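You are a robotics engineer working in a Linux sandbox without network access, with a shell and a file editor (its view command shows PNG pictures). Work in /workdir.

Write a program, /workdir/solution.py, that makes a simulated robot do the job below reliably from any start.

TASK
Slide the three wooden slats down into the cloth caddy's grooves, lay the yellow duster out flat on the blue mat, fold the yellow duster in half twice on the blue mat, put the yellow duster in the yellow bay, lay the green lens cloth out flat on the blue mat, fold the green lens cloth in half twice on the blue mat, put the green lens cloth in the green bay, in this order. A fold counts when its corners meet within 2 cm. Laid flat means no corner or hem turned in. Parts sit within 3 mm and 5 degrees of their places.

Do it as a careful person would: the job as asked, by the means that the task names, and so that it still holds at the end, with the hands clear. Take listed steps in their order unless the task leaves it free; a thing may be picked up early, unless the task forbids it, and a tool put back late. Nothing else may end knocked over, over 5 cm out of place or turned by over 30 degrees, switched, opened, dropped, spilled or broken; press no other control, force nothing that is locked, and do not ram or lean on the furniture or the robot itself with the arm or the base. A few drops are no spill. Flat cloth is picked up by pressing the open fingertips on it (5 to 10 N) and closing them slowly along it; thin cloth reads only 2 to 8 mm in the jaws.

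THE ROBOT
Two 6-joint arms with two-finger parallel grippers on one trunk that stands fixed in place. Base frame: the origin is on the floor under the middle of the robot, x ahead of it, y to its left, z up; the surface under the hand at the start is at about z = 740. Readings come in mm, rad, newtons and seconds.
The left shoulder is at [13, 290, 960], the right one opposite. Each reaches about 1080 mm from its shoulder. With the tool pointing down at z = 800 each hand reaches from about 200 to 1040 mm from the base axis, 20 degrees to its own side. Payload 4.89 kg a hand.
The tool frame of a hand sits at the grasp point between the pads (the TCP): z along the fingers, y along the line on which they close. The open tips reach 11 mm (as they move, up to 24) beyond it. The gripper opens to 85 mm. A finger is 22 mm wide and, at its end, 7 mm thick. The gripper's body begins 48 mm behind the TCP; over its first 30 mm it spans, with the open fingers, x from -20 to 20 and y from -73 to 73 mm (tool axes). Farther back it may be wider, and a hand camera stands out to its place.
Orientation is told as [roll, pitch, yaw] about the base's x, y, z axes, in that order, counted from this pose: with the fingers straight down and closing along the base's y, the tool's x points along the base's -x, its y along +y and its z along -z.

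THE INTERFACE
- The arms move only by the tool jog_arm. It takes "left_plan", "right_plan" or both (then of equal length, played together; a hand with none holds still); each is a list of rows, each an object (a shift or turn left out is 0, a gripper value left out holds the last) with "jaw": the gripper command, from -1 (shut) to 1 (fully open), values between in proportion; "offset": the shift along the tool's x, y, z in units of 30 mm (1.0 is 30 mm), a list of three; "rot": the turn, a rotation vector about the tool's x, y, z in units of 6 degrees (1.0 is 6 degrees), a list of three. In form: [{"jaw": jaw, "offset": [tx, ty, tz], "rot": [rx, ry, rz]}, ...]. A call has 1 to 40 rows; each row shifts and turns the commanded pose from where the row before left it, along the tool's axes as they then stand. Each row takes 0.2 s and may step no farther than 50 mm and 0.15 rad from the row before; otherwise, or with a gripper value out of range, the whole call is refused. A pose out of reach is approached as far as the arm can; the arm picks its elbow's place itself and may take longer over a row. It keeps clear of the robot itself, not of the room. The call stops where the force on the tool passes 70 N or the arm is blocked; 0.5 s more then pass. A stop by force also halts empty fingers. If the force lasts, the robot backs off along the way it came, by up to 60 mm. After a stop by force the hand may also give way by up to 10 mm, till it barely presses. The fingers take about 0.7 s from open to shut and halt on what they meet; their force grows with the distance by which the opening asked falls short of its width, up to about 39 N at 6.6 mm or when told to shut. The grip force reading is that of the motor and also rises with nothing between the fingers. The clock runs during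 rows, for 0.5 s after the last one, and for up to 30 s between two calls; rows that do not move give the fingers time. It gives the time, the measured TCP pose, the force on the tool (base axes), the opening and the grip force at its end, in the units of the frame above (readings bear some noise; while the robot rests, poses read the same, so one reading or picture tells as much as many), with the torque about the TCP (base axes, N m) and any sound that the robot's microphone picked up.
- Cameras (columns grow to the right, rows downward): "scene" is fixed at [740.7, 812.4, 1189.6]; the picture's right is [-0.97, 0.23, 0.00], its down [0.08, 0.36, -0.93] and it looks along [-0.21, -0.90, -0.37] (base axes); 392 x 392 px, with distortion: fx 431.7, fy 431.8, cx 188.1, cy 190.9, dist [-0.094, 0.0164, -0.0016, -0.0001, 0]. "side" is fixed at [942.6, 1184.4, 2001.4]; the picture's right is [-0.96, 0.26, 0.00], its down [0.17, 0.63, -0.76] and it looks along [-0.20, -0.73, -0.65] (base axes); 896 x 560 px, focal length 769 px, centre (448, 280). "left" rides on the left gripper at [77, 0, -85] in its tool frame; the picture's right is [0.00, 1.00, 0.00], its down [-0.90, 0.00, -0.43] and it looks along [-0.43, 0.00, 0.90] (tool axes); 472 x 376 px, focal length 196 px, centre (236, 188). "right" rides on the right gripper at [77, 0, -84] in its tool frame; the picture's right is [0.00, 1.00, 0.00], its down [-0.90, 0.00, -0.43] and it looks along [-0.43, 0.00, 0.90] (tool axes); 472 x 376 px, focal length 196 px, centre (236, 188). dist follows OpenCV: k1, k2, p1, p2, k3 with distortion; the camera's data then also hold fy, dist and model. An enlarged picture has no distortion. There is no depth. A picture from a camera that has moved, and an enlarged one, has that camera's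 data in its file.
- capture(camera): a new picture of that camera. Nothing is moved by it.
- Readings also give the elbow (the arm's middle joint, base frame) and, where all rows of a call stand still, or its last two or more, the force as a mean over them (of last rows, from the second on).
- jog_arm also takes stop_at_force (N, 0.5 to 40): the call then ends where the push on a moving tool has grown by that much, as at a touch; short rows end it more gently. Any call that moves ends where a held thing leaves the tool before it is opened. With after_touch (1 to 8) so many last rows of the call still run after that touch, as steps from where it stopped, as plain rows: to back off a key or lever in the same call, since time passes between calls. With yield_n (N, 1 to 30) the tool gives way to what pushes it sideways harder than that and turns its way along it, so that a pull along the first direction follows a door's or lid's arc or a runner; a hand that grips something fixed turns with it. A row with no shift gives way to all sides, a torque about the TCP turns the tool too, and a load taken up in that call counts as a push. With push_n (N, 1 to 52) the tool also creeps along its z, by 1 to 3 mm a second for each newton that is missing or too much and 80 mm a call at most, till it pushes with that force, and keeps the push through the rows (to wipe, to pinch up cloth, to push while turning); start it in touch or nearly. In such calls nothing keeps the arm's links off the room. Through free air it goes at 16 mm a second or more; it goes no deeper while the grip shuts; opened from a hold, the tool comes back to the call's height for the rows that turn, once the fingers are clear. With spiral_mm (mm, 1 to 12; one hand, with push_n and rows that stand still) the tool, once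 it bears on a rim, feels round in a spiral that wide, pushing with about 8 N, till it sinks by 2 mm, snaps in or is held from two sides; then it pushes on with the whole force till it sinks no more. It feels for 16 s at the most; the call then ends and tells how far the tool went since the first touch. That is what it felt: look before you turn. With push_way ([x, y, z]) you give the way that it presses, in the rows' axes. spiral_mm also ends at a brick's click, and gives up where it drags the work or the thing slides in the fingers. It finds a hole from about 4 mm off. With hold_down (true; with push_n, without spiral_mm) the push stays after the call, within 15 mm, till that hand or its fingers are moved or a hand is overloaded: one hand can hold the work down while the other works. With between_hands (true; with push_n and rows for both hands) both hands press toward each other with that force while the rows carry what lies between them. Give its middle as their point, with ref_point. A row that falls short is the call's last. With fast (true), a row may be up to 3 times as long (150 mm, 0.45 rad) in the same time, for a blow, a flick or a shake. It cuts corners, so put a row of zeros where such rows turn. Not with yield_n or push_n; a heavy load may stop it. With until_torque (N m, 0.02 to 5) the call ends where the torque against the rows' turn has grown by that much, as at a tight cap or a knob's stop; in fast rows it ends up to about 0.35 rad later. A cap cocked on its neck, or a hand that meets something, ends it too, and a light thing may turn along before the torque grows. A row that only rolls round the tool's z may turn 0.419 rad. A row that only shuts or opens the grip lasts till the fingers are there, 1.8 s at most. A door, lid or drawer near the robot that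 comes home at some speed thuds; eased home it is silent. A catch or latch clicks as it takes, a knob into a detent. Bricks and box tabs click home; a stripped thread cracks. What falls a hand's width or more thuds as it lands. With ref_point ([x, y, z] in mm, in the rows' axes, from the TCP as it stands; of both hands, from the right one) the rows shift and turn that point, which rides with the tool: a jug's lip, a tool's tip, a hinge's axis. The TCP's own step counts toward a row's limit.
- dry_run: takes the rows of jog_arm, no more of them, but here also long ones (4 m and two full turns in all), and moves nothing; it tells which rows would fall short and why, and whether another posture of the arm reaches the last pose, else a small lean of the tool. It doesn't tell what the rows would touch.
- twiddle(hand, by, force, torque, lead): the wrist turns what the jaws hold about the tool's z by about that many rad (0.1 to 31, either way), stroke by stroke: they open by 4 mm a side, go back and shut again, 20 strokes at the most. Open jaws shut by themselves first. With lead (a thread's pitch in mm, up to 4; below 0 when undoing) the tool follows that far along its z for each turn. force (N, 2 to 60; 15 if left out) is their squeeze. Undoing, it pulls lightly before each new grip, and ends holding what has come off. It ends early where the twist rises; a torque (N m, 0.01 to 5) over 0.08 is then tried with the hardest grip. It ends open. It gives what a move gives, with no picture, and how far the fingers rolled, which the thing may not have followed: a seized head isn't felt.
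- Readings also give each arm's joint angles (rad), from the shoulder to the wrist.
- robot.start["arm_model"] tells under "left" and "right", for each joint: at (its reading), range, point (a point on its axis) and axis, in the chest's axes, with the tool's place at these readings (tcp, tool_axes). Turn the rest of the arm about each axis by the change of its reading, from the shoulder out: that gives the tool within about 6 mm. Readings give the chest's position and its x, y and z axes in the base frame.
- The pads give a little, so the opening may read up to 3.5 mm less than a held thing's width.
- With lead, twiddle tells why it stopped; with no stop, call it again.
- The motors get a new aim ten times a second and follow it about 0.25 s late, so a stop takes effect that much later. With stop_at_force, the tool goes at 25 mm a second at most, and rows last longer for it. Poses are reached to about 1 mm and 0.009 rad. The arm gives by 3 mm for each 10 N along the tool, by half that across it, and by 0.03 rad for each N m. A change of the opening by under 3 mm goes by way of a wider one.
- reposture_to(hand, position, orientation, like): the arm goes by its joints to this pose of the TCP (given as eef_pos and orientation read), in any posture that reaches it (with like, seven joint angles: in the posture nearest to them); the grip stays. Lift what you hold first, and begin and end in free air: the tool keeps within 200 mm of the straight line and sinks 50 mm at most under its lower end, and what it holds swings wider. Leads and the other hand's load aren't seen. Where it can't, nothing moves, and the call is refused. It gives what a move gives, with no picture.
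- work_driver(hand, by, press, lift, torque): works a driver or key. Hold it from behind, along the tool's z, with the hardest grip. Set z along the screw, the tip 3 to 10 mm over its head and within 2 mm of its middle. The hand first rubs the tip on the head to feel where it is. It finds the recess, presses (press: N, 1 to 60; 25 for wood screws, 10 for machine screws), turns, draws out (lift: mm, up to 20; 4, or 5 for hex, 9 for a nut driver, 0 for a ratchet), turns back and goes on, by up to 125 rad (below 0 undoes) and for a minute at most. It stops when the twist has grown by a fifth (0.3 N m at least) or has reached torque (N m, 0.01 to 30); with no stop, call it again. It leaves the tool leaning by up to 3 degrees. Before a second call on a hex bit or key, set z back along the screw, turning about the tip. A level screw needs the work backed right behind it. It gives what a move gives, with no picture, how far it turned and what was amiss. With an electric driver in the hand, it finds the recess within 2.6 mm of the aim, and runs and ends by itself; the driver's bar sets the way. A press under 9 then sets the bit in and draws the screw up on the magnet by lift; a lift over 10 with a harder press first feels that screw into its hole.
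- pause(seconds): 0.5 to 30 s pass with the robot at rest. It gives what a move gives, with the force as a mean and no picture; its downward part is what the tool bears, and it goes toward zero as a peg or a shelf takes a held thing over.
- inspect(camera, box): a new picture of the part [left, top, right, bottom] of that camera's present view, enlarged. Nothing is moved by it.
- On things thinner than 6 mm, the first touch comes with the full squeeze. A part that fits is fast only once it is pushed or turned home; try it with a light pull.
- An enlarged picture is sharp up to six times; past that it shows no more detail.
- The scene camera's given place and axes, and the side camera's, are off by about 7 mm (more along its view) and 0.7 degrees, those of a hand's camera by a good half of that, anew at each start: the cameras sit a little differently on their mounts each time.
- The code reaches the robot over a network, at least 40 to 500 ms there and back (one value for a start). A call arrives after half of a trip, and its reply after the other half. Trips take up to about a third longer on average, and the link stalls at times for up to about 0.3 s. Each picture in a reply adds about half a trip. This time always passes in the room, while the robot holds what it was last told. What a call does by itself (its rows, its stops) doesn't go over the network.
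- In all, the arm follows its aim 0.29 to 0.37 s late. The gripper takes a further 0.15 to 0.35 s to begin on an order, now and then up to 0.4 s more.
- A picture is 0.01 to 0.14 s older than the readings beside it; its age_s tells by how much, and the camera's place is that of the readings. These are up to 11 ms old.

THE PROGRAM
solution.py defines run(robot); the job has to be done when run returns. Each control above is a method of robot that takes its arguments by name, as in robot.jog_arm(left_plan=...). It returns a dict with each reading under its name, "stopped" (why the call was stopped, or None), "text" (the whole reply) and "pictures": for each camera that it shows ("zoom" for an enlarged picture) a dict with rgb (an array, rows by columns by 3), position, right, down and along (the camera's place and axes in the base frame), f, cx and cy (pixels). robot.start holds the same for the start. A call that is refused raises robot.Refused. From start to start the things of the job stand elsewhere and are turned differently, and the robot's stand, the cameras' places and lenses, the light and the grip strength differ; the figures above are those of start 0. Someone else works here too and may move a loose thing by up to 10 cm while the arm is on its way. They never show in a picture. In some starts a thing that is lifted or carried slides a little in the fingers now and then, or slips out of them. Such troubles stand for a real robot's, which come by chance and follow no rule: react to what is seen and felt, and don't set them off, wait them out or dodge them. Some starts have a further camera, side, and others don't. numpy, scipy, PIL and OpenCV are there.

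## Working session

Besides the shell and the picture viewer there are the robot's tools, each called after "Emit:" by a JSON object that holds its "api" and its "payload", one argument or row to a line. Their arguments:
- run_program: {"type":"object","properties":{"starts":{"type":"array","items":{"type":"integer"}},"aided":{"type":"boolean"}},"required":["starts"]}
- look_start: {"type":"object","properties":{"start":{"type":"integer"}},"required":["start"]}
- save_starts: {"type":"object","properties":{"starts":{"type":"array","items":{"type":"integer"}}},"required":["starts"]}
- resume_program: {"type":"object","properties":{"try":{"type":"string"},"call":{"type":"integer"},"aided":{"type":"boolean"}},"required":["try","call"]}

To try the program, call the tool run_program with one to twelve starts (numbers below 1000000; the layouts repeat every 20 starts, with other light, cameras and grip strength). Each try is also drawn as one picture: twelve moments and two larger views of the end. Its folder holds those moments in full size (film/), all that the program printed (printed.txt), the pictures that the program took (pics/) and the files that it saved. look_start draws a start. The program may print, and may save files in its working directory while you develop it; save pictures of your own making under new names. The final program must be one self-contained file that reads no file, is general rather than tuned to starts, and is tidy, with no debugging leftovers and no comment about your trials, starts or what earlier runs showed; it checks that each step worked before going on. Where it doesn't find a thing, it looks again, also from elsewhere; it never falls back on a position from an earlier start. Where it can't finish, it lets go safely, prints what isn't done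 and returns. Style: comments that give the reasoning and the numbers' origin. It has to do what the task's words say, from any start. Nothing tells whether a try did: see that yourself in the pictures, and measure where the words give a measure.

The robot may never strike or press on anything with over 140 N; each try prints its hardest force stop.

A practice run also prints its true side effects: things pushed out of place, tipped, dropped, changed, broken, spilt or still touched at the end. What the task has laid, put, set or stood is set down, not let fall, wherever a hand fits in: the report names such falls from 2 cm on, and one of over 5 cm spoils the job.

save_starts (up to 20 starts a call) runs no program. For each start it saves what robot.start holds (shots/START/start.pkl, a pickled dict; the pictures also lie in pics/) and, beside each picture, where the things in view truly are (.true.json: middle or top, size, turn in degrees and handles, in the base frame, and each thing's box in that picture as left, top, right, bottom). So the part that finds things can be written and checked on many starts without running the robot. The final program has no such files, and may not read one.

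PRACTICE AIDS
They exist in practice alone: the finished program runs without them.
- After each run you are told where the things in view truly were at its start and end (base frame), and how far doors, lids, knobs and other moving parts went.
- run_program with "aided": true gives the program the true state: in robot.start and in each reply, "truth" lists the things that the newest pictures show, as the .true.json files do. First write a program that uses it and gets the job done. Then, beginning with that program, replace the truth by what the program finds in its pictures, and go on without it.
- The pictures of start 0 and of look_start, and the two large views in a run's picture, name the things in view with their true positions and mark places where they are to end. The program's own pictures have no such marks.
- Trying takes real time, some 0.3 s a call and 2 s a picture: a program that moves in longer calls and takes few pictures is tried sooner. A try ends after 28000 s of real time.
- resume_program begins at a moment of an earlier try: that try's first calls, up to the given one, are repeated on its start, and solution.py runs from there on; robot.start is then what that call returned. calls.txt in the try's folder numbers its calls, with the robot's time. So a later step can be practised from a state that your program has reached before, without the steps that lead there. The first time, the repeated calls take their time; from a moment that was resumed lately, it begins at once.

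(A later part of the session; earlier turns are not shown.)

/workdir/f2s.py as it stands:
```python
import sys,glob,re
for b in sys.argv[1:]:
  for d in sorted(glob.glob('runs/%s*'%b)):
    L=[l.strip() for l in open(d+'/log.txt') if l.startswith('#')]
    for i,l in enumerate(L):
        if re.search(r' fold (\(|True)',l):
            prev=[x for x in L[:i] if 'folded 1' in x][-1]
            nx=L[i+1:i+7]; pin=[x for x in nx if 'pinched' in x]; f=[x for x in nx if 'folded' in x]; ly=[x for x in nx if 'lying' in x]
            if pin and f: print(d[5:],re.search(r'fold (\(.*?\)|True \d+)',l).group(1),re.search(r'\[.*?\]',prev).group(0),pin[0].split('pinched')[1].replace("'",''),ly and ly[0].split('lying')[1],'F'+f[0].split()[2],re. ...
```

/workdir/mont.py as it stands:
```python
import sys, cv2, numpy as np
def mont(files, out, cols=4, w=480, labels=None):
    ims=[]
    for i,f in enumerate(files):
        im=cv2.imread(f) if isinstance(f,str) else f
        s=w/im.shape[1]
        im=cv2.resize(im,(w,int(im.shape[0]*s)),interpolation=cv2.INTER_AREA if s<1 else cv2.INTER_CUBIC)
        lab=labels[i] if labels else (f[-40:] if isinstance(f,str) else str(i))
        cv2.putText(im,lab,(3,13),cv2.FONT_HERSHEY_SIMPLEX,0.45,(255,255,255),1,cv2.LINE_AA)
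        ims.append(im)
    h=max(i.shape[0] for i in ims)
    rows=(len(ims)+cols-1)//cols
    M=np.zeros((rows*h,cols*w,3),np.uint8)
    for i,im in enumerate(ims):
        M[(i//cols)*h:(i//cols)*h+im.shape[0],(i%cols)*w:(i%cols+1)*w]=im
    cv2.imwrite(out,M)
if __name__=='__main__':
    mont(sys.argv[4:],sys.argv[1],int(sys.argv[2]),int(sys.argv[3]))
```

```bash
cd /workdir; python3 ev.py 037; python3 f2s.py 037
```

```text
037_start41 
   [152]33x33|49|78|78|v66^14v67|68x67|83x82|100^13100x100^10100|99^11101^11101|v78|98^1299|v76^19v78x76|76|v58^16v61x61|66|82|83|93^1298~98~98^998|v74|97^1499|v76^12v76|100|v82|94^1595~97~99 FLAT | F1:9 |
037_start42 
   [136]36|88|v77|96^2398|v78|98 FLAT | F1:15 |~ F1:13 | F2:21 OPEN |56|98^1799 FLAT | F1:7 | F2:20 OPEN |44|43|42|45!26|43|52x49|50|45!44!46|61|95^3096|v70^21v73|98 FLAT | F1:12 | F2:6 ! BAY(-4,0.99,0)@1246 
   [1251]27!47|45|48!47!41|40|
037_start43 
   [149]35|84|86x88|92|v71|100^12100^14100|v75^12v76|100~100 FLAT | F1:5 | F2:7 ! BAY(-9,1.01,0)@627 
   [634]27x28!33x32|71|76|65|85|91|v76^12v79|99^10100 FLAT | F1:9 | F1:5 | F2:27 OPEN |47|52|85|93^1795^996|v82^20v82x81|70|79|
037_start45 
   [120]35|84|99 FLAT | F1:4 | F2:8 ! BAY(-7,1.01,55)@283 
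   [288]27!44|88|v77^10v77|100 FLAT | F1:7 | F2:14 ! BAY(-8,1.01,0)@517 
037_start47 
   [134]35|81|99 FLAT | F1:2 | F2:9 ! BAY(-10,0.95,356)@306 
   [311]27!41|63|98~99 FLAT | F1:9 | F1:5 | F2:17 ! BAY(-11,1.01,451)@554  <FETCH True> !15|17|18|21|47|42|38|44!43|43|57|73|87|v80^12v80|96^1599|v79^17v79|98|v86^11v86|94|v72^13v78x78|88|v81^20v84|99 FLAT |
037_start49 
   [233]35|86|v78|99^999 FLAT | F1:1 | F1:3 | F2:73 OPEN x29x29|70|80|97~99 FLAT | F1:6 | F2:8 ! BAY(-11,1.05,54)@757 
   [763]27!36!43|95|v83^9v83|96^1499|v76^9v77|98^10100 FLAT | F1:6 | F1:6 | F1:5 | F2:254 OPEN x32|67|97^1499^12100 FLAT | F1:6 | F1:3 OPEN |40|
037_start50 
   [143]34|96^1697 FLAT | F1:3 | F1:6 | F2:6 ! BAY(-10,1.01,0)@344 
   [350]27x28!47!39!39!32!39|41|58|93^993^1994|v73x75x74|80|85x87|99 FLAT | F1:3 | F2:9 ! BAY(-1,1.0,0)@1046 
037_start53 
   [128]36|86|v74|99^1298^10101 FLAT | F1:7 |~ F1:6 | F1:5 | F2:30 OPEN |48|99 FLAT | F1:6 | F2:7 ! BAY(-13,1.01,0)@558 
   [563]27!42|77|96^997|v83|100 FLAT | F1:7 | F2:8 ! BAY(-3,1.01,0)@858 
037_start54 
   [146]37|85x86|101 FLAT | F1:6 | F2:12 ! BAY(-10,1.0,0)@346 
   [352]27!43|38|74|99 FLAT | F1:6 | F1:6 | F2:18 ! BAY(-11,1.01,37)@636 
037_start56 
   [161]36x35|78|100^17100|v80^14v80|99^15101|v77|99^11100|v76^10v77|91|v75|99~100~100|v80|99 FLAT | F1:6 | F2:11 ! BAY(-7,1.0,23)@944 
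   [951]27!42|45|88|v80^8v80^13v81|97^14100^8100|v76^11v76x76|98 FLAT | F1:5 | F1:5 | F1:3 |
037_start58 
   [138]36|72|100 FLAT | F1:6 |~ F1:20 OPEN |87|89|v83|99 FLAT | F1:6 | F2:29 OPEN |25|25|29|30|58|97 FLAT | F1:7 OPEN |51| <LOST> 48|87|v75^14v76|97^997 FLAT | F1:15 OPEN |57|84|87|v77|99^999^11100|v80|99 FLAT | F1:7 | F1:2 | F2:13 ! BAY(-16,1.0,61)@1487 
   [1494]27
037_start59 
   [134]37|81|97^3399|v83^23v85|100 FLAT | F1:4 | F1:4 | F1:5 | F2:9 ! BAY(0,1.05,0)@474 
   [480]27!46|81|96^996^3396|v77^12v78|100 FLAT | F1:6 | F1:6 | F1:9 | F2:30 OPEN |54x53x54|82|98 FLAT | F1:6 OPEN |89x88|98 FLAT | F1:8 OPEN |86|v67|95|v76^9v77^9v77|97|v76|96^1798 FLAT | F1:16 OPEN |
037_start42 True 38 [137.8 270.6 129.5 278.7]  [right, left] [2.1, 1.8] [2.1, 1.8] [] F1 [131.  273.8 139.3 279.2] 13
037_start42 True 38 [131.  273.8 139.3 279.2]  [right, left] [3.3, 2.4] [3.3, 2.4] [] F2 [133.7 140.1 145.7 132. ] 21
037_start42 True 38 [134.8 278.6 137.6 274.5]  [right, left] [3.8, 3.2] [3.8, 3.2] [] F2 [137.5 137.1 146.  140.4] 20
037_start42 True 38 [130.3 273.4 138.4 272.2]  [right, left] [4.0, 4.7] [4.0, 4.4] [] F2 [137.8 139.2 137.8 139.2] 6
037_start43 True 38 [136.4 278.  136.3 275.3]  [right, left] [6.1, 3.6] [4.9, 3.6] [] F2 [137.  140.2 137.  138.8] 7
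037_start43 True 38 [138.1 280.9 135.3 275.4]  [right, left] [4.5, 3.7] [2.6, 3.7] [] F1 [137.1 273.4 134.4 274.8] 5
037_start43 True 38 [137.1 273.4 134.4 274.8]  [right, left] [6.2, 3.4] [4.0, 3.4] [] F2 [150.  138.5 139.  135.6] 27
037_start45 True 38 [135.7 273.7 135.7 276.4]  [right, left] [5.9, 5.4] [5.9, 5.4] [] F2 [138.4 137.  139.8 138.4] 8
037_start45 True 38 [137.9 279.4 135.2 275.3]  [right, left] [4.5, 3.8] [3.8, 3.8] [] F2 [137.1 142.4 139.8 139.7] 14
037_start47 True 38 [136.4 274.8 136.4 273.5]  [right, left] [3.8, 4.5] [3.8, 4.0] [] F2 [137.9 139.4 135.1 140.7] 9
037_start47 True 38 [133.6 280.2 136.2 273.6]  [right, left] [2.3, 5.5] [2.3, 5.5] [] F1 [134.7 276.2 134.7 274.8] 5
037_start47 True 38 [134.7 276.2 134.7 274.8]  [right, left] [4.9, 4.6] [4.6, 3.6] [] F2 [144.9 137.6 140.8 137.7] 17
037_start49 True 38 [136.3 273.  136.3 274.4]  [right, left] [2.6, 3.2] [2.6, 3.2] [] F1 [136.4 266.2 136.6 275.8] 3
037_start49 True 38 [136.4 266.2 136.6 275.8]  [right, left] [9.7, 4.0] [9.7, 4.0] [] F2 [163.4 161.1 142.6 133.5] 73
037_start49 True 38 [133.6 273.8 136.3 273.8]  [right, left] [4.1, 4.0] [4.1, 4.0] [] F2 [139.9 138.9 137.2 137.5] 8
037_start49 True 38 [137.6 271.7 134.9 278.5]  [right, left] [4.5, 4.4] [2.5, 4.4] [] F1 [133.4 268.9 136.1 274.2] 6
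037_start49 True 38 [133.4 268.9 136.1 274.2]  [right, left] [5.5, 4.9] [2.5, 4.0] [] F1 [137.5 266.2 134.3 275.8] 5
037_start49 True 38 [137.5 266.2 134.3 275.8]  [right, left] [10.2, 5.2] [10.2, 5.2] [] F2 [125.2 226.4 226.4 131.9] 254
037_start49 True 38 [134.5 277.5 137.2 276.2]  [right, left] [2.8, 4.2] [2.8, 4.2] [] F1 [135.4 274.3 137.9 270.3] 3
037_start50 True 38 [136.2 276.1 136.2 273.3]  [right, left] [2.9, 4.3] [2.4, 4.3] [] F1 [136.6 266.4 133.8 274.5] 6
037_start50 True 38 [136.6 266.4 133.8 274.5]  [right, left] [3.8, 5.9] [3.8, 5.9] [] F2 [139.2 136.7 139.2 138.1] 6
037_start50 True 38 [135.9 276.  135.9 274.6]  [right, left] [3.7, 3.4] [3.7, 3.4] [] F2 [137.5 141.  137.4 138.2] 9
037_start53 True 38 [137.1 274.5 137.  280. ]  [right, left] [2.8, 3.9] [2.8, 3.9] [] F1 [137.4 278.9 137.4 278.9] 6
037_start53 True 38 [137.4 278.9 137.4 278.9]  [right, left] [3.6, 2.8] [2.5, 2.8] [] F1 [138.9 272.5 136.1 275.3] 5
037_start53 True 38 [138.9 272.5 136.1 275.3]  [right, left] [7.6, 3.6] [7.1, 3.6] [] F2 [147.1 147.4 140.3 136. ] 30
037_start53 True 38 [139.  271.9 136.3 276. ]  [right, left] [4.0, 3.5] [4.0, 3.5] [] F2 [137.6 139.9 136.2 139.9] 7
037_start53 True 38 [137.6 279.9 137.6 274.4]  [right, left] [5.0, 3.3] [4.1, 3.3] [] F2 [139.  139.4 139.  139.4] 8
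037_start54 True 38 [135.6 277.5 138.3 277.5]  [right, left] [5.3, 5.0] [5.3, 5.0] [] F2 [140.1 139.9 141.5 139.9] 12
037_start54 True 38 [137.3 278.5 137.2 271.7]  [right, left] [3.3, 4.2] [2.6, 4.2] [] F1 [134.  266.4 136.8 275.9] 6
037_start54 True 38 [134.  266.4 136.8 275.9]  [right, left] [4.0, 4.5] [4.0, 4.5] [] F2 [144.3 140.8 141.5 136.5] 18
037_start56 True 38 [135.3 278.  138.2 272.5]  [right, left] [4.9, 4.3] [4.9, 4.3] [] F2 [137.7 141.6 139.  138.8] 11
037_start56 True 38 [134.3 275.  137.1 274.9]  [right, left] [2.4, 3.6] [2.4, 3.6] [] F1 [134.2 273.6 136.9 274.9] 5
037_start56 True 38 [134.2 273.6 136.9 274.9]  [right, left] [4.4, 4.2] [2.4, 4.2] [] F1 [136.3 270.2 136.2 275.7] 3
037_start58 True 38 [136.8 274.8 134.  276.1]  [right, left] [2.8, 2.3] [2.8, 2.3] [] F1 [132.5 274.5 146.1 279.3] 20
037_start58 True 38 [136.  278.8 135.9 273.3]  [right, left] [4.5, 2.2] [4.5, 2.2] [] F2 [137.7 141.1 150.3 135.2] 29
037_start58 True 38 [138.  279.1 135.2 273.7]  [right, left] [2.7, 4.4] [2.7, 4.4] [] F1 [136.2 274.8 136.2 274.8] 2
037_start58 True 38 [136.2 274.8 136.2 274.8]  [right, left] [4.1, 5.1] [4.1, 5.1] [] F2 [137.6 142.3 138.9 139.6] 13
037_start59 True 38 [136.5 277.1 136.5 275.7]  [right, left] [2.6, 5.6] [2.6, 5.6] [] F1 [137.4 273.  134.7 272.9] 4
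037_start59 True 38 [137.4 273.  134.7 272.9]  [right, left] [2.3, 3.6] [2.3, 3.6] [] F1 [138.1 277.2 135.  267.5] 5
037_start59 True 38 [138.1 277.2 135.  267.5]  [right, left] [3.7, 3.3] [3.3, 3.3] [] F2 [136.9 139.4 139.8 136.6] 9
037_start59 True 38 [134.3 277.  137.1 275.6]  [right, left] [4.4, 5.2] [2.6, 4.3] [] F1 [133.5 267.9 136.  274.6] 6
037_start59 True 38 [133.5 267.9 136.  274.6]  [right, left] [2.2, 5.0] [2.2, 5.0] [] F1 [132.3 267.3 137.4 275.1] 9
037_start59 True 38 [132.3 267.3 137.4 275.1]  [right, left] [4.2, 3.4] [4.2, 3.4] [] F2 [144.  149.5 143.1 133.7] 30
```

```bash
cd /workdir; for d in runs/037*; do echo $d; grep '^#' $d/log.txt | grep -B1 "folded 2\|IN BAY" | grep -v "^--" | grep "pic\|folded\|IN BAY" | cut -c1-190; done
```

```text
runs/037_start41
runs/037_start42
#t=432 pic 14 TRUE d[116 133 134 142 180 192] z[13 13  8  8] top 26.0
#t=432 folded 2 [133.7 140.1 145.7 132. ] [7.5 2.9 6.5 3. ] [4.3 1.9 3.5 2.5] 3 6 1242 miss 21
#t=581 pic 21 TRUE d[133 133 135 138 187 193] z[ 9 14  1 16] top 22.0
#t=581 folded 2 [137.5 137.1 146.  140.4] [2.7 1.6 5.5 9.1] [1.4 1.2 1.6 8. ] 1 5 0 miss 20
#t=1214 pic 44 TRUE d[135 136 136 137 192 193] z[13 14  3 14] top 15.0
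#t=1214 folded 2 [137.8 139.2 137.8 139.2] [1.9 1.5 3.8 1.8] [1.6 1.5 1.6 1.1] 1 1 0 miss 6
#t=1246 IN BAY -4 0.99 0 [130. 141. 138. 130.] [1. 2. 8. 4.] [2. 2. 3. 4.] 4 TRUE d[131 136 137 139 190 193] z[ 7 15 12  7] top 21.0
runs/037_start43
#t=591 pic 19 TRUE d[135 137 137 139 193 194] z[14 15  2 12] top 15.0
#t=591 folded 2 [137.  140.2 137.  138.8] [1.  2.  2.9 0.8] [1.  1.2 1.5 1.6] 2 1 0 miss 7
#t=627 IN BAY -9 1.01 0 [129. 138. 147. 133.] [2. 4. 4. 5.] [3. 2. 2. 3.] 6 TRUE d[124 132 139 142 187 192] z[18  9  9  5] top 26.0
#t=1120 pic 43 TRUE d[122 136 138 144 188 194] z[17 10 11 12] top 29.0
#t=1120 folded 2 [150.  138.5 139.  135.6] [3.2 6.5 7.6 1.4] [5.2 1.  4.6 2.3] 1 3 280 miss 27
runs/037_start45
#t=253 pic 6 TRUE d[134 136 136 138 191 194] z[15 14  7 23] top 23.0
#t=253 folded 2 [138.4 137.  139.8 138.4] [1.1 3.6 1.1 2.4] [1.7 1.8 1.6 1.2] 2 1 0 miss 8
#t=283 IN BAY -7 1.01 55 [131. 140. 140. 133.] [2. 0. 6. 3.] [2. 2. 5. 3.] 4 TRUE d[133 134 138 139 191 193] z[ 5  8 16  5] top 30.0
#t=487 pic 20 TRUE d[129 134 136 141 190 192] z[17 14  4 21] top 21.0
#t=487 folded 2 [137.1 142.4 139.8 139.7] [2.1 3.  4.4 6.9] [1.1 2.1 1.5 5.2] 1 3 0 miss 14
#t=517 IN BAY -8 1.01 0 [136. 137. 136. 135.] [3. 0. 3. 2.] [4. 2. 2. 3.] 1 TRUE d[132 134 134 137 189 190] z[22 10 17 15] top 25.0
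runs/037_start47
#t=274 pic 6 TRUE d[133 136 137 139 192 193] z[14 14  2 16] top 16.0
#t=274 folded 2 [137.9 139.4 135.1 140.7] [2.6 2.1 2.9 1.1] [1.3 1.5 1.3 1.4] 1 2 0 miss 9
#t=306 IN BAY -10 0.95 356 [142. 135. 133. 130.] [13.  0.  1.  0.] [ 4.  2.  4. 11.] 7 TRUE d[132 135 136 138 189 193] z[ 7 13 17  7] top 39.0
#t=522 pic 20 TRUE d[131 136 137 141 191 194] z[12  3 21 13] top 21.0
#t=522 folded 2 [144.9 137.6 140.8 137.7] [2.5 6.1 2.3 1.7] [2.2 1.7 1.6 1. ] 2 2 0 miss 17
#t=554 IN BAY -11 1.01 451 [131. 142. 140. 134.] [2. 4. 6. 7.] [2. 5. 4. 2.] 4 TRUE d[128 137 138 138 190 193] z[9 5 5 5] top 26.0
runs/037_start49
#t=480 pic 13 TRUE d[132 135 139 146 187 203] z[ 6  1  9 15] top 29.0
#t=480 folded 2 [163.4 161.1 142.6 133.5] [ 1.4 32.1  2.2  1.2] [24.4 26.6  3.8  1.1] 4 10 606 miss 73
#t=722 pic 22 TRUE d[132 135 137 139 190 193] z[14 10  1 26] top 26.0
#t=722 folded 2 [139.9 138.9 137.2 137.5] [2.9 4.8 1.7 2.4] [1.5 3.6 1.3 1.2] 4 1 0 miss 8
#t=757 IN BAY -11 1.05 54 [130. 140. 152. 137.] [ 2.  2. 15.  2.] [ 1. 13.  6.  1.] 9 TRUE d[132 135 137 139 190 194] z[11 14 13  6] top 27.0
#t=1224 pic 49 TRUE d[126 135 136 180 188 218] z[ 1  6 13 15] top 31.0
#t=1224 folded 2 [125.2 226.4 226.4 131.9] [ 2.5  2.1 79.8  3.6] [ 3.6 68.6 66.8  2.7] 4 42 1162 miss 254
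runs/037_start50
#t=307 pic 9 TRUE d[136 137 137 141 193 195] z[13 15  3 16] top 16.0
#t=307 folded 2 [139.2 136.7 139.2 138.1] [1.5 0.8 0.4 2.1] [1.3 1.5 1.  1.2] 2 1 0 miss 6
#t=344 IN BAY -10 1.01 0 [132. 135. 140. 134.] [2. 2. 3. 5.] [1. 1. 1. 4.] 3 TRUE d[131 137 138 138 192 193] z[ 8 10 18 10] top 21.0
#t=1009 pic 37 TRUE d[133 135 136 137 189 194] z[17 20 11 11] top 20.0
#t=1009 folded 2 [137.5 141.  137.4 138.2] [1.5 3.1 3.  1.3] [1.1 1.1 1.4 1.6] 2 2 27 miss 9
#t=1046 IN BAY -1 1.0 0 [134. 135. 136. 136.] [2. 1. 3. 3.] [4. 2. 4. 3.] 2 TRUE d[131 134 136 138 189 193] z[13 11 18 13] top 23.0
runs/037_start53
#t=399 pic 16 TRUE d[126 136 140 146 192 194] z[ 8  1  1 13] top 20.0
#t=399 folded 2 [147.1 147.4 140.3 136. ] [ 2.7  8.3 10.6  1.8] [4.5 2.2 4.2 1.1] 2 5 0 miss 30
#t=526 pic 21 TRUE d[134 136 136 137 190 195] z[12 15  7 11] top 15.0
#t=526 folded 2 [137.6 139.9 136.2 139.9] [2.4 1.9 2.6 2.2] [1.7 1.4 1.3 1.6] 2 2 0 miss 7
#t=558 IN BAY -13 1.01 0 [131. 136. 147. 134.] [3. 1. 9. 3.] [1. 3. 5. 1.] 6 TRUE d[129 132 137 146 192 193] z[ 7  9 20  8] top 20.0
#t=827 pic 36 TRUE d[133 136 137 137 192 192] z[16 15 15 17] top 17.0
#t=827 folded 2 [139.  139.4 139.  139.4] [1.8 1.8 0.5 3.2] [1.1 1.4 1.5 1.4] 1 1 0 miss 8
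#t=858 IN BAY -3 1.01 0 [134. 135. 138. 138.] [3. 2. 1. 6.] [2. 2. 3. 3.] 3 TRUE d[131 134 139 139 189 194] z[ 5 14 12 13] top 25.0
runs/037_start54
#t=312 pic 7 TRUE d[135 136 137 139 193 194] z[15 13  6 25] top 25.0
#t=312 folded 2 [140.1 139.9 141.5 139.9] [1.1 3.2 1.3 2.7] [1.8 1.8 1.3 1.3] 1 1 0 miss 12
#t=346 IN BAY -10 1.0 0 [133. 133. 136. 137.] [2. 1. 1. 2.] [1. 2. 1. 4.] 2 TRUE d[134 134 137 137 191 193] z[21 16 14 11] top 21.0
#t=602 pic 21 TRUE d[128 135 138 144 190 193] z[24  1 22 15] top 24.0
#t=602 folded 2 [144.3 140.8 141.5 136.5] [0.9 8.5 5.1 1.7] [3.3 2.3 4.  1.6] 3 2 78 miss 18
#t=636 IN BAY -11 1.01 37 [131. 148. 135. 133.] [ 1. 11.  8.  8.] [6. 3. 3. 6.] 5 TRUE d[123 131 134 137 179 192] z[8 8 5 6] top 36.0
runs/037_start56
#t=906 pic 29 TRUE d[135 136 136 138 192 194] z[13 14  8 14] top 15.0
#t=906 folded 2 [137.7 141.6 139.  138.8] [1.7 2.  3.  1. ] [1.  1.2 1.1 1.7] 2 2 0 miss 11
#t=944 IN BAY -7 1.0 23 [135. 138. 135. 134.] [4. 2. 7. 2.] [1. 4. 3. 4.] 3 TRUE d[130 138 138 139 193 193] z[ 5  5 11  8] top 24.0
runs/037_start58
#t=519 pic 14 TRUE d[121 126 132 145 180 191] z[12 15  1 11] top 25.0
#t=519 folded 2 [137.7 141.1 150.3 135.2] [11.9  2.3 13.4  3.8] [7.  7.6 5.6 6.6] 2 5 0 miss 29
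#t=1451 pic 47 TRUE d[132 136 137 138 188 195] z[11 15 22 10] top 27.0
#t=1451 folded 2 [137.6 142.3 138.9 139.6] [2.2 1.7 4.2 1.7] [1.  3.  1.6 1.5] 1 2 22 miss 13
#t=1487 IN BAY -16 1.0 61 [133. 135. 137. 135.] [2. 1. 3. 2.] [2. 1. 2. 1.] 1 TRUE d[125 135 137 143 189 193] z[12 12 11  5] top 31.0
runs/037_start59
#t=440 pic 16 TRUE d[134 134 135 136 187 190] z[15 27  1 24] top 27.0
#t=440 folded 2 [136.9 139.4 139.8 136.6] [4.1 6.4 1.8 2.2] [2.4 2.  1.2 2.1] 2 2 0 miss 9
#t=474 IN BAY 0 1.05 0 [131. 144. 152. 131.] [ 3.  2. 12.  4.] [ 1.  3. 10.  4.] 8 TRUE d[129 133 134 151 192 194] z[16 11 18 11] top 21.0
#t=842 pic 39 TRUE d[129 131 134 143 187 193] z[ 6  4  2 11] top 30.0
#t=842 folded 2 [144.  149.5 143.1 133.7] [ 1.9 18.5  8.6  3.7] [16.3  9.7  4.2  2.3] 1 6 221 miss 30
```

```bash
cd /workdir; for d in runs/037*; do grep '^#' $d/log.txt | grep -B2 "OPEN OUT" | grep -B1 "folded 1" | grep -v "^--" | sed "s/^/${d: -2} /" | cut -c1-190; done; echo;  for d in runs/037*; do grep '^#' $d/log.txt | grep -B1 "outline up 0.9[6-9]\|outline up 1\." | grep -v "^--" | paste - - | sed "s/^/${d: -2} /; s/TRUE//; s/#t=[0-9]* outline up//" | cut -c1-190; done
```

```text
49 #t=1434 pic 59 TRUE d[133 139 261 271 297 301] z[1 1 1 6] top 20.0
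49 #t=1434 folded 1 [135.4 274.3 137.9 270.3] [ 2.7 14.5  0.6  3.6] [11.6  1.9  1.4  2.1] 2 5 0 miss 3
58 #t=306 pic 7 TRUE d[137 150 261 275 303 305] z[ 9  2  1 10] top 14.0
58 #t=306 folded 1 [132.5 274.5 146.1 279.3] [ 3.   1.2 12.6  1. ] [ 1.2  3.6 11.2  4.9] 4 6 0 miss 20
58 #t=795 pic 21 TRUE d[124 133 270 271 294 304] z[ 6  7  2 19] top 19.0
58 #t=795 folded 1 [136.8 278.3 134.  277. ] [ 1.   5.5  3.4 11.7] [1.5 1.2 4.3 2.2] 2 1 0 miss 7
58 #t=1052 pic 31 TRUE d[136 148 264 268 298 305] z[ 7  3  1 10] top 26.0
58 #t=1052 folded 1 [138.3 283.3 131.1 271.9] [ 2.1  4.6 15.6  0.3] [ 4.9  3.2 13.1 17.4] 19 9 0 miss 15
59 #t=1033 pic 45 TRUE d[123 124 273 274 297 302] z[4 3 3 1] top 22.0
59 #t=1033 folded 1 [135.  273.  134.9 278.4] [13.5  0.9  5.9  6.5] [6.9 3.9 1.4 3. ] 1 2 0 miss 6
59 #t=1156 pic 49 TRUE d[123 123 274 276 300 303] z[5 1 5 1] top 21.0
59 #t=1156 folded 1 [134.1 275.8 134.  279.8] [14.3  2.6  4.4  6.9] [7.4 1.6 1.4 3.4] 1 2 0 miss 8
59 #t=1471 pic 63 TRUE d[128 134 264 274 292 306] z[14  9  1 10] top 23.0
59 #t=1471 folded 1 [129.4 279.6 129.9 269.3] [0.8 4.4 6.2 2.6] [1.  3.3 2.7 7. ] 8 5 0 miss 16

41 #t=508 pic 13  d[264 266 268 270 369 386] z[ 1  1 11 10] top 11.0	 0.998 [270.1 275.1 270.1 272.4] [ 1.  12.6  1.6  2.7] [3.8 2.  4.  4.8] 6 1
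41 #t=526 pic 15  d[264 267 269 270 371 386] z[ 1  1 11 10] top 11.0	 1.002 [270.8 275.  270.8 272.3] [ 1.3 10.9  1.5  2.4] [1.3 1.5 3.3 4.1] 5 1
41 #t=547 pic 16  d[258 268 268 269 370 381] z[ 1  1 11 10] top 11.0	 0.997 [266.2 274.7 277.  269.4] [ 1.7 10.3  2.5  5.1] [1.9 1.7 2.3 2.2] 2 2
41 #t=564 pic 18  d[262 267 267 268 370 382] z[ 1  1 11 10] top 11.0	 1.003 [269.6 274.8 275.  272.2] [ 3.1 12.2  1.5  4.2] [2.4 1.7 3.1 1.6] 2 2
41 #t=600 pic 19  d[256 263 269 270 359 388] z[5 1 1 4] top 14.0	 0.988 [264.8 272.9 275.7 273.1] [11.4  4.6  9.5  2.2] [7.5 3.  1.7 7.1] 2 2
41 #t=618 pic 21  d[269 270 270 271 375 388] z[4 1 1 4] top 9.0	 1.007 [271.2 273.5 273.9 273.4] [ 3.   3.7 10.7  1.6] [1.9 2.1 1.4 2.8] 4 1
41 #t=639 pic 23  d[267 268 270 271 373 388] z[4 1 1 4] top 8.0	 1.007 [271.  274.9 273.8 272.2] [ 3.   3.6 12.9  0.4] [1.8 2.1 2.2 2.9] 4 1
41 #t=709 pic 25  d[258 265 266 274 365 386] z[2 1 1 1] top 10.0	 0.981 [267.6 265.9 270.2 273.9] [ 1.7  4.1  2.1 11.8] [1.9 3.3 2.1 4. ] 5 2
41 #t=730 pic 27  d[266 266 273 275 378 386] z[2 1 1 5] top 10.0	 0.992 [270.2 269.6 272.9 275. ] [2.7 5.  4.3 6.8] [2.7 3.9 3.9 2.3] 5 1
41 #t=1096 pic 42  d[259 262 264 269 360 385] z[ 1 18  6  9] top 18.0	 0.984 [273.4 271.1 270.7 268.4] [3.2 7.4 1.8 8.6] [ 2.1 11.8  3.1  2.7] 3 1
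41 #t=1115 pic 43  d[261 261 264 269 359 386] z[ 1 16  5  9] top 16.0	 0.98 [271.6 272.  271.7 266.5] [3.3 7.2 1.8 8. ] [ 2.8 11.3  4.5  2.3] 5 2
41 #t=1134 pic 44  d[261 261 263 269 359 385] z[ 1 15  4  9] top 15.0	 0.978 [273.3 272.9 270.6 264.8] [2.1 9.  1.3 8.6] [ 3.4 13.2  4.6  2.9] 5 2
41 #t=1156 pic 46  d[261 266 269 270 368 386] z[ 1 15  4  5] top 15.0	 0.984 [270.5 271.4 273.2 268.6] [3.3 7.4 1.8 4.2] [ 2.6 12.   4.1  2.1] 4 1
41 #t=1226 pic 48  d[262 264 266 266 366 382] z[1 5 6 5] top 14.0	 0.972 [271.5 267.3 274.2 267.3] [ 4.5 14.3  4.4  1.8] [14.9  5.7  5.1  2.1] 7 1
41 #t=1243 pic 50  d[261 267 267 271 371 384] z[1 2 6 5] top 10.0	 0.993 [274.  272.1 271.3 272.1] [ 5.6 14.5  1.9  1.9] [9.9 5.5 2.3 1.8] 4 1
41 #t=1326 pic 54  d[265 269 270 273 380 382] z[2 4 1 1] top 11.0	 0.995 [274.2 276.6 271.5 262.9] [6.7 2.1 4.3 4.6] [8.2 1.7 2.9 4.2] 8 2
41 #t=1427 pic 59  d[258 264 271 274 372 382] z[10  4  6  2] top 15.0	 0.967 [268.4 276.4 266.  260.4] [3.4 3.7 4.5 4.1] [3.1 2.2 9.  5.7] 7 3
41 #t=1443 pic 60  d[264 270 270 272 377 384] z[9 4 6 4] top 12.0	 0.99 [270.8 272.7 268.2 270. ] [2.1 3.  2.4 1.8] [1.8 2.2 5.5 3. ] 3 2
42 #t=258 pic 6  d[247 256 266 273 358 379] z[3 3 1 1] top 17.0	 0.976 [264.6 270.6 272.7 273.2] [26.8  2.3  3.1  6.1] [19.6  2.   4.5 14.1] 2 2
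42 #t=327 pic 8  d[265 269 270 273 378 384] z[5 1 1 3] top 11.0	 0.984 [274.  268.  271.3 268. ] [2.7 1.8 5.6 3.7] [3.8 1.9 2.6 1.6] 2 1
42 #t=504 pic 16  d[254 262 270 274 359 389] z[1 9 1 2] top 16.0	 0.981 [272.3 269.9 266.9 270. ] [ 0.9 17.1  3.7  6. ] [2.9 7.7 2.2 3. ] 3 2
42 #t=520 pic 18  d[262 267 271 274 369 389] z[ 1 17  1  2] top 17.0	 0.99 [273.6 274.3 268.3 269. ] [1.6 3.3 5.4 6. ] [2.  2.  2.4 3.3] 2 3
42 #t=1076 pic 37  d[222 269 271 275 358 375] z[14  6  2  2] top 14.0	 0.96 [267.9 268.6 267.9 268.6] [ 4.4 32.1  1.7  0.3] [20.  21.2  4.8  2.5] 5 1
42 #t=1154 pic 41  d[251 270 273 273 366 388] z[ 1  1 14  1] top 15.0	 0.984 [267.1 272.7 272.7 267.2] [ 1.6 10.1  4.1  3.5] [3.1 1.4 3.1 3.1] 3 2
43 #t=378 pic 7  d[262 262 272 273 373 383] z[1 1 2 1] top 10.0	 0.996 [273.  273.6 273.1 270.9] [11.8  2.8  3.2 14.3] [8.  2.4 6.4 4.9] 4 2
43 #t=401 pic 9  d[262 264 272 273 373 385] z[1 1 2 1] top 10.0	 0.997 [272.1 273.6 272.2 270.9] [ 9.3  2.9  2.5 13.8] [5.9 2.2 6.5 4.3] 4 2
43 #t=423 pic 11  d[262 267 272 272 375 384] z[1 1 2 1] top 9.0	 0.999 [273.  271.4 272.9 274.1] [ 9.7  2.4  1.9 14.8] [6.4 2.1 5.9 5.5] 4 1
43 #t=509 pic 15  d[269 272 272 273 382 386] z[7 1 1 2] top 8.0	 0.996 [272.  268.2 272.  276.4] [0.7 1.3 2.9 8.1] [1.4 1.2 7.  2.3] 2 1
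43 #t=526 pic 16  d[270 273 274 277 385 389] z[7 1 1 1] top 7.0	 0.999 [271.7 267.8 274.3 273.2] [1.8 1.  1.8 3.2] [1.8 1.5 2.  1.4] 2 2
43 #t=1002 pic 36  d[262 267 268 274 371 386] z[1 1 2 1] top 11.0	 0.991 [271.4 272.7 268.7 272.7] [10.4  2.5  3.1  5.1] [2.6 2.  1.3 3.9] 2 1
43 #t=1020 pic 38  d[267 270 272 274 380 386] z[1 1 2 1] top 10.0	 0.997 [271.8 273.1 269.1 273.1] [4.3 1.8 4.4 3.6] [1.8 1.1 1.8 2.4] 2 1
45 #t=196 pic 3  d[268 274 275 276 386 387] z[1 1 1 1] top 7.0	 0.992 [272.6 268.7 269.9 274.1] [5.9 5.8 0.9 0.4] [2.9 2.2 2.6 1.3] 3 1
45 #t=430 pic 17  d[266 269 274 274 379 387] z[2 8 1 1] top 9.0	 0.997 [272.7 272.5 272.7 269.7] [2.5 1.3 3.3 6.6] [2.2 1.3 2.  2.2] 2 1
47 #t=212 pic 3  d[267 272 273 274 381 387] z[1 1 1 2] top 9.0	 0.988 [270.5 270.2 267.8 270.3] [0.9 4.  7.  0.7] [2.  3.2 2.  3.7] 4 2
47 #t=417 pic 14  d[255 268 269 271 365 387] z[15  4  1  1] top 15.0	 0.98 [269.4 272.2 271.9 266.9] [7.1 2.7 5.1 3.8] [8.1 2.1 2.4 1.7] 1 3
47 #t=436 pic 15  d[269 270 271 276 378 389] z[1 3 1 1] top 9.0	 0.992 [274.8 271.3 269.3 268.4] [1.1 2.3 3.8 4.6] [1.8 2.2 2.  2. ] 3 3
47 #t=1146 pic 43  d[261 262 265 271 369 379] z[13  1  6  6] top 13.0	 0.987 [270.1 273.7 270.1 268.3] [ 1.6  6.2 12.9  2.6] [4.2 3.6 1.8 3.1] 5 1
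47 #t=1225 pic 47  d[258 268 269 270 373 380] z[3 8 1 3] top 11.0	 0.982 [262.7 272.7 268.3 275.5] [ 3.5  5.3  3.1 12.8] [1.1 2.  2.  5.6] 9 2
47 #t=1483 pic 60  d[265 269 271 273 377 385] z[11  4  6  4] top 11.0	 0.993 [274.7 267.4 269.4 275.5] [6.8 2.6 1.  2.2] [6.1 2.3 3.8 1.5] 4 2
49 #t=356 pic 6  d[260 273 274 274 378 386] z[1 3 2 1] top 12.0	 0.987 [269.6 267.  272.2 272.4] [2.8 8.7 1.5 3.2] [4.6 3.5 2.  2.2] 4 1
49 #t=385 pic 8  d[270 273 274 274 385 386] z[1 5 2 1] top 6.0	 0.993 [270.2 269.9 272.9 272.6] [2.9 2.6 1.8 2.8] [1.6 1.2 1.7 2.1] 2 1
49 #t=640 pic 18  d[255 272 275 277 375 387] z[1 1 1 1] top 14.0	 0.966 [274.1 271.8 260.7 269.4] [1.6 4.7 2.4 5.3] [ 2.3  1.4 12.7  2.7] 3 3
49 #t=660 pic 19  d[270 273 274 276 382 391] z[1 1 1 1] top 7.0	 0.994 [270.2 271.  273.  270.9] [1.2 3.7 3.  2.4] [2.6 1.9 1.4 1.8] 3 1
49 #t=989 pic 36  d[266 267 275 275 375 390] z[1 1 7 1] top 12.0	 0.993 [270.7 271.9 270.6 274.6] [3.3 9.3 0.5 2.6] [10.4  3.7  1.1  1.9] 4 1
49 #t=1071 pic 40  d[261 265 267 274 374 380] z[ 1  2 11  7] top 12.0	 0.977 [271.6 273.  271.6 264.9] [10.3  3.5  4.2  4.9] [8.  5.5 4.6 5.4] 6 1
49 #t=1093 pic 42  d[264 266 274 276 381 383] z[ 1  3 10  6] top 12.0	 0.995 [271.8 269.2 271.9 274.7] [2.3 4.1 3.5 4.7] [5.5 4.2 2.3 2.5] 5 2
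49 #t=1336 pic 52  d[254 254 264 267 347 388] z[2 1 1 9] top 22.0	 0.969 [262.7 269.5 273.6 272.4] [14.1  3.3 11.7  1.7] [6.6 7.2 4.3 9.7] 3 3
49 #t=1354 pic 54  d[253 266 267 270 358 388] z[2 8 1 9] top 22.0	 0.986 [272.7 274.6 267.3 269.3] [ 0.6  6.2  3.6 11.5] [7.7 1.7 6.8 4.7] 3 2
49 #t=1376 pic 56  d[267 268 269 271 371 388] z[ 2 11  1 18] top 18.0	 0.995 [269.7 272.3 272.4 269.6] [3.5 2.7 1.5 0.4] [1.7 2.1 2.1 3.1] 2 1
50 #t=209 pic 4  d[262 266 272 273 372 387] z[1 1 1 1] top 10.0	 0.969 [265.3 266.8 270.7 269.7] [3.2 3.8 4.4 1.2] [1.6 3.  1.6 1.7] 3 3
50 #t=939 pic 34  d[265 269 272 272 381 381] z[ 1  7 13  1] top 13.0	 0.994 [273.8 271.8 271.1 269.1] [4.  1.1 3.6 4.3] [2.  1.4 3.9 1.4] 2 1
53 #t=234 pic 4  d[244 267 270 271 368 376] z[1 1 1 1] top 14.0	 0.987 [272.1 268.4 272.  273.8] [ 6.6  2.3 12.3 14.3] [ 3.  11.2  5.7  6.2] 5 2
53 #t=250 pic 6  d[248 268 269 272 372 375] z[ 1  1 13  1] top 13.0	 0.985 [275.5 265.1 267.2 276. ] [ 7.8  3.   6.5 10.5] [4.2 6.4 5.3 3.6] 4 3
53 #t=270 pic 8  d[271 271 272 272 383 385] z[1 1 5 5] top 10.0	 1.009 [274.8 270.2 274.8 275.7] [5.7 3.6 2.8 2.7] [2.1 4.8 2.4 1.6] 3 1
53 #t=470 pic 18  d[268 269 270 272 379 385] z[2 3 1 1] top 8.0	 0.991 [272.3 267.3 272.3 270. ] [5.4 0.6 3.  4.8] [2.2 3.  2.1 2.4] 3 1
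53 #t=680 pic 29  d[259 262 265 270 354 391] z[ 1 12  3  1] top 13.0	 0.962 [264.2 267.5 266.6 272.6] [2.6 4.4 2.1 9. ] [ 2.7  2.2 11.5  2.7] 3 4
53 #t=703 pic 31  d[256 266 267 270 356 391] z[ 1 12  4  1] top 12.0	 0.974 [267.5 267.7 267.2 275.7] [ 3.9  3.   0.8 12.1] [ 2.2  1.6 12.8  2.1] 3 3
53 #t=768 pic 33  d[270 270 272 272 376 390] z[3 1 8 1] top 9.0	 0.996 [271.6 268.9 271.4 274.3] [3.4 4.  1.7 1.8] [2.  1.6 1.7 1.4] 2 2
54 #t=252 pic 4  d[271 275 276 276 385 391] z[1 1 1 1] top 7.0	 1.009 [273.4 271.9 273.4 271.9] [4.2 3.2 2.1 0.7] [1.5 2.2 4.7 1.3] 5 0
54 #t=509 pic 16  d[262 268 272 274 379 381] z[2 1 1 3] top 16.0	 0.99 [267.8 267.7 273.3 273.2] [1.7 1.5 2.1 7.6] [2.8 1.5 6.7 1.5] 3 2
56 #t=281 pic 4  d[259 267 269 273 368 387] z[1 4 3 2] top 9.0	 0.996 [271.3 269.8 276.7 269.9] [ 5.   5.8 17.4  0.6] [5.8 4.4 3.  1.6] 4 1
56 #t=301 pic 6  d[261 270 270 273 371 389] z[1 3 4 1] top 9.0	 1.001 [275.3 276.1 269.9 270.7] [ 5.8 15.6  0.6  4.7] [5.  3.  1.9 6. ] 4 2
56 #t=403 pic 10  d[263 270 272 274 375 387] z[4 6 1 1] top 10.0	 0.994 [264.5 270.7 278.3 278.8] [ 1.8  1.5  2.8 14.8] [1.4 2.6 8.2 9.3] 2 2
56 #t=428 pic 12  d[269 272 275 275 383 389] z[3 7 1 2] top 7.0	 1.012 [271.9 270.8 274.6 279. ] [2.4 1.8 2.  6.8] [1.5 3.  3.7 2. ] 3 1
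56 #t=513 pic 14  d[257 267 274 275 372 386] z[ 3 12  1  1] top 13.0	 0.989 [265.6 273.6 273.8 273.5] [ 1.7 11.1  5.3  4.6] [12.6  4.   2.7  2.1] 4 2
56 #t=538 pic 16  d[257 267 274 274 370 388] z[2 1 1 1] top 11.0	 0.998 [271.3 272.9 271.3 275.7] [ 2.3 15.8  3.1  4.8] [11.3  3.5  1.7  2. ] 3 1
56 #t=710 pic 22  d[260 268 270 274 368 390] z[1 5 1 1] top 12.0	 0.994 [272.2 262.8 275.4 279.3] [7.3 0.8 8.4 4.1] [ 7.  10.8  3.6  2.1] 4 3
56 #t=732 pic 23  d[264 267 271 274 369 392] z[1 1 1 1] top 9.0	 0.998 [275.5 270.5 270.2 273.1] [6.1 2.7 7.9 1.6] [3.9 9.6 2.9 2.7] 3 2
56 #t=754 pic 24  d[263 266 271 274 369 390] z[1 1 1 1] top 9.0	 0.997 [276.5 270.9 268.5 273.4] [6.7 3.2 6.9 2.9] [3.6 8.9 2.1 3.5] 2 3
56 #t=832 pic 26  d[267 268 270 273 373 390] z[1 8 1 3] top 12.0	 0.993 [271.9 268.1 271.8 273.5] [2.7 4.2 2.7 6.1] [1.7 5.2 1.2 2.7] 2 2
56 #t=1204 pic 43  d[252 263 268 270 357 388] z[1 1 4 6] top 14.0	 0.973 [261.4 270.5 277.6 271.3] [ 7.5  4.6 13.7  2.7] [ 3.8 10.7  1.5  2.2] 3 5
56 #t=1229 pic 45  d[256 267 269 273 365 388] z[1 1 2 5] top 13.0	 0.996 [267.4 273.9 278.1 268.7] [ 8.3  4.4 10.6  1.7] [1.9 5.4 1.2 2.8] 3 3
56 #t=1250 pic 47  d[257 267 269 273 366 388] z[1 1 2 5] top 13.0	 0.996 [267.9 274.3 278.7 269.1] [ 9.   4.  12.2  1.1] [1.5 7.5 1.4 2.6] 3 3
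56 #t=1367 pic 52  d[254 268 270 270 370 382] z[1 4 1 5] top 10.0	 0.981 [265.3 268.7 270.5 276.6] [9.  9.  2.3 0.8] [6.2 1.9 2.1 1.3] 2 3
58 #t=227 pic 3  d[271 274 275 275 386 388] z[1 1 1 1] top 6.0	 1.004 [275.  273.7 272.3 271. ] [4.9 5.9 1.6 0.7] [3.2 1.7 3.9 1.4] 5 1
58 #t=453 pic 11  d[268 271 272 274 382 385] z[2 2 4 1] top 9.0	 0.992 [273.6 275.3 265.3 269.8] [1.6 5.  2.5 1.6] [2.1 1.9 2.7 3. ] 3 2
58 #t=765 pic 20  d[262 263 267 274 374 380] z[ 1  1 10  2] top 11.0	 0.971 [263.9 270.9 272.  265.5] [5.4 4.2 2.7 0.9] [5.7 3.6 1.5 3.3] 4 2
58 #t=998 pic 28  d[257 262 265 273 366 382] z[1 4 7 1] top 13.0	 0.973 [276.3 270.9 262.9 265.7] [9.4 2.7 5.6 3. ] [2.3 3.9 1.9 2.3] 5 3
58 #t=1021 pic 30  d[257 265 272 272 372 382] z[10  4  7  1] top 12.0	 0.974 [276.3 269.9 263.  264.7] [4.  1.9 5.6 3.2] [2.2 3.8 2.  2.2] 5 3
58 #t=1235 pic 36  d[256 256 268 272 363 381] z[5 3 2 1] top 14.0	 0.987 [272.  271.2 272.  268.5] [ 0.2  9.1  6.9 12.9] [3.  1.4 7.8 2.1] 4 1
58 #t=1259 pic 38  d[256 256 269 272 363 381] z[5 2 2 1] top 14.0	 0.989 [272.  272.3 272.  266.9] [ 0.2  9.5  7.1 11. ] [2.9 1.1 6.  2. ] 3 1
58 #t=1281 pic 40  d[256 269 269 275 375 381] z[5 3 2 1] top 10.0	 0.995 [271.7 273.4 274.3 267.9] [0.9 9.5 7.7 4.5] [3.  1.2 4.9 1.3] 4 1
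58 #t=1356 pic 42  d[266 267 268 269 369 386] z[13  1  8  1] top 13.0	 0.986 [267.3 270.2 270.  272.9] [5.  0.5 1.8 3.6] [1.9 1.7 4.  2.1] 3 1
59 #t=215 pic 3  d[245 257 269 273 356 381] z[ 1 16  1  1] top 16.0	 0.974 [270.3 267.4 275.7 270.1] [ 5.8  3.7 33.3  1.8] [ 2.5 23.9 17.6  1.4] 5 1
59 #t=237 pic 5  d[246 264 268 271 359 382] z[ 1 16  1  1] top 16.0	 0.986 [270.7 272.9 276.1 270.2] [ 6.1  4.7 32.3  0.6] [ 2.8 21.8 16.8  1.3] 4 1
59 #t=322 pic 9  d[266 270 270 275 379 385] z[3 1 9 1] top 11.0	 0.996 [270.7 274.  270.7 271.3] [2.5 1.6 7.1 5.2] [3.8 2.2 4.  2.1] 4 1
59 #t=593 pic 24  d[216 267 269 270 353 369] z[1 1 5 1] top 14.0	 0.961 [269.  275.  274.3 264.1] [ 9.   2.   6.1 34.2] [ 8.5  1.4 24.9 21.4] 2 2
59 #t=614 pic 26  d[218 267 270 270 353 371] z[1 1 5 1] top 14.0	 0.962 [268.7 274.5 274.  263.7] [ 8.3  2.2  5.1 33.4] [ 7.8  1.2 24.4 20.2] 2 2
59 #t=721 pic 32  d[266 269 270 274 381 382] z[ 1  1 11  1] top 11.0	 0.998 [269.1 273.2 271.9 273.3] [3.8 4.6 2.1 4.4] [2.2 2.1 1.8 2.5] 2 2
59 #t=1004 pic 44  d[267 268 269 271 379 381] z[2 1 9 2] top 13.0	 0.976 [269.4 267.5 266.7 272.9] [4.7 0.3 5.1 4.1] [4.3 3.  6.4 1.5] 2 1
59 #t=1127 pic 48  d[258 265 265 273 374 376] z[ 6  4 11 13] top 13.0	 0.983 [274.1 265.4 274.1 265.4] [1.1 1.  5.7 5.6] [2.5 4.6 3.1 1.2] 4 1
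59 #t=1357 pic 58  d[261 266 269 272 376 380] z[6 4 5 5] top 10.0	 0.967 [274.4 257.2 269.3 270.7] [1.2 4.  2.9 5.2] [3.  5.2 6.9 6.2] 10 3
59 #t=1441 pic 62  d[257 270 272 273 376 383] z[10  1  1  1] top 19.0	 0.982 [263.9 272.8 269.3 272.8] [3.9 3.9 2.5 7.3] [3.3 2.2 2.9 4.9] 8 1
```

```bash
cd /workdir; R=runs/037_start; python3 mont.py v/m.png 4 400 ${R}41/o13.png ${R}41/o18.png ${R}41/o23.png ${R}41/o46.png ${R}43/o11.png ${R}56/o06.png ${R}56/o16.png ${R}56/o24.png ${R}56/o47.png ${R}58/o40.png ${R}59/o05.png ${R}59/o26.png
```

```text
(no output)
```

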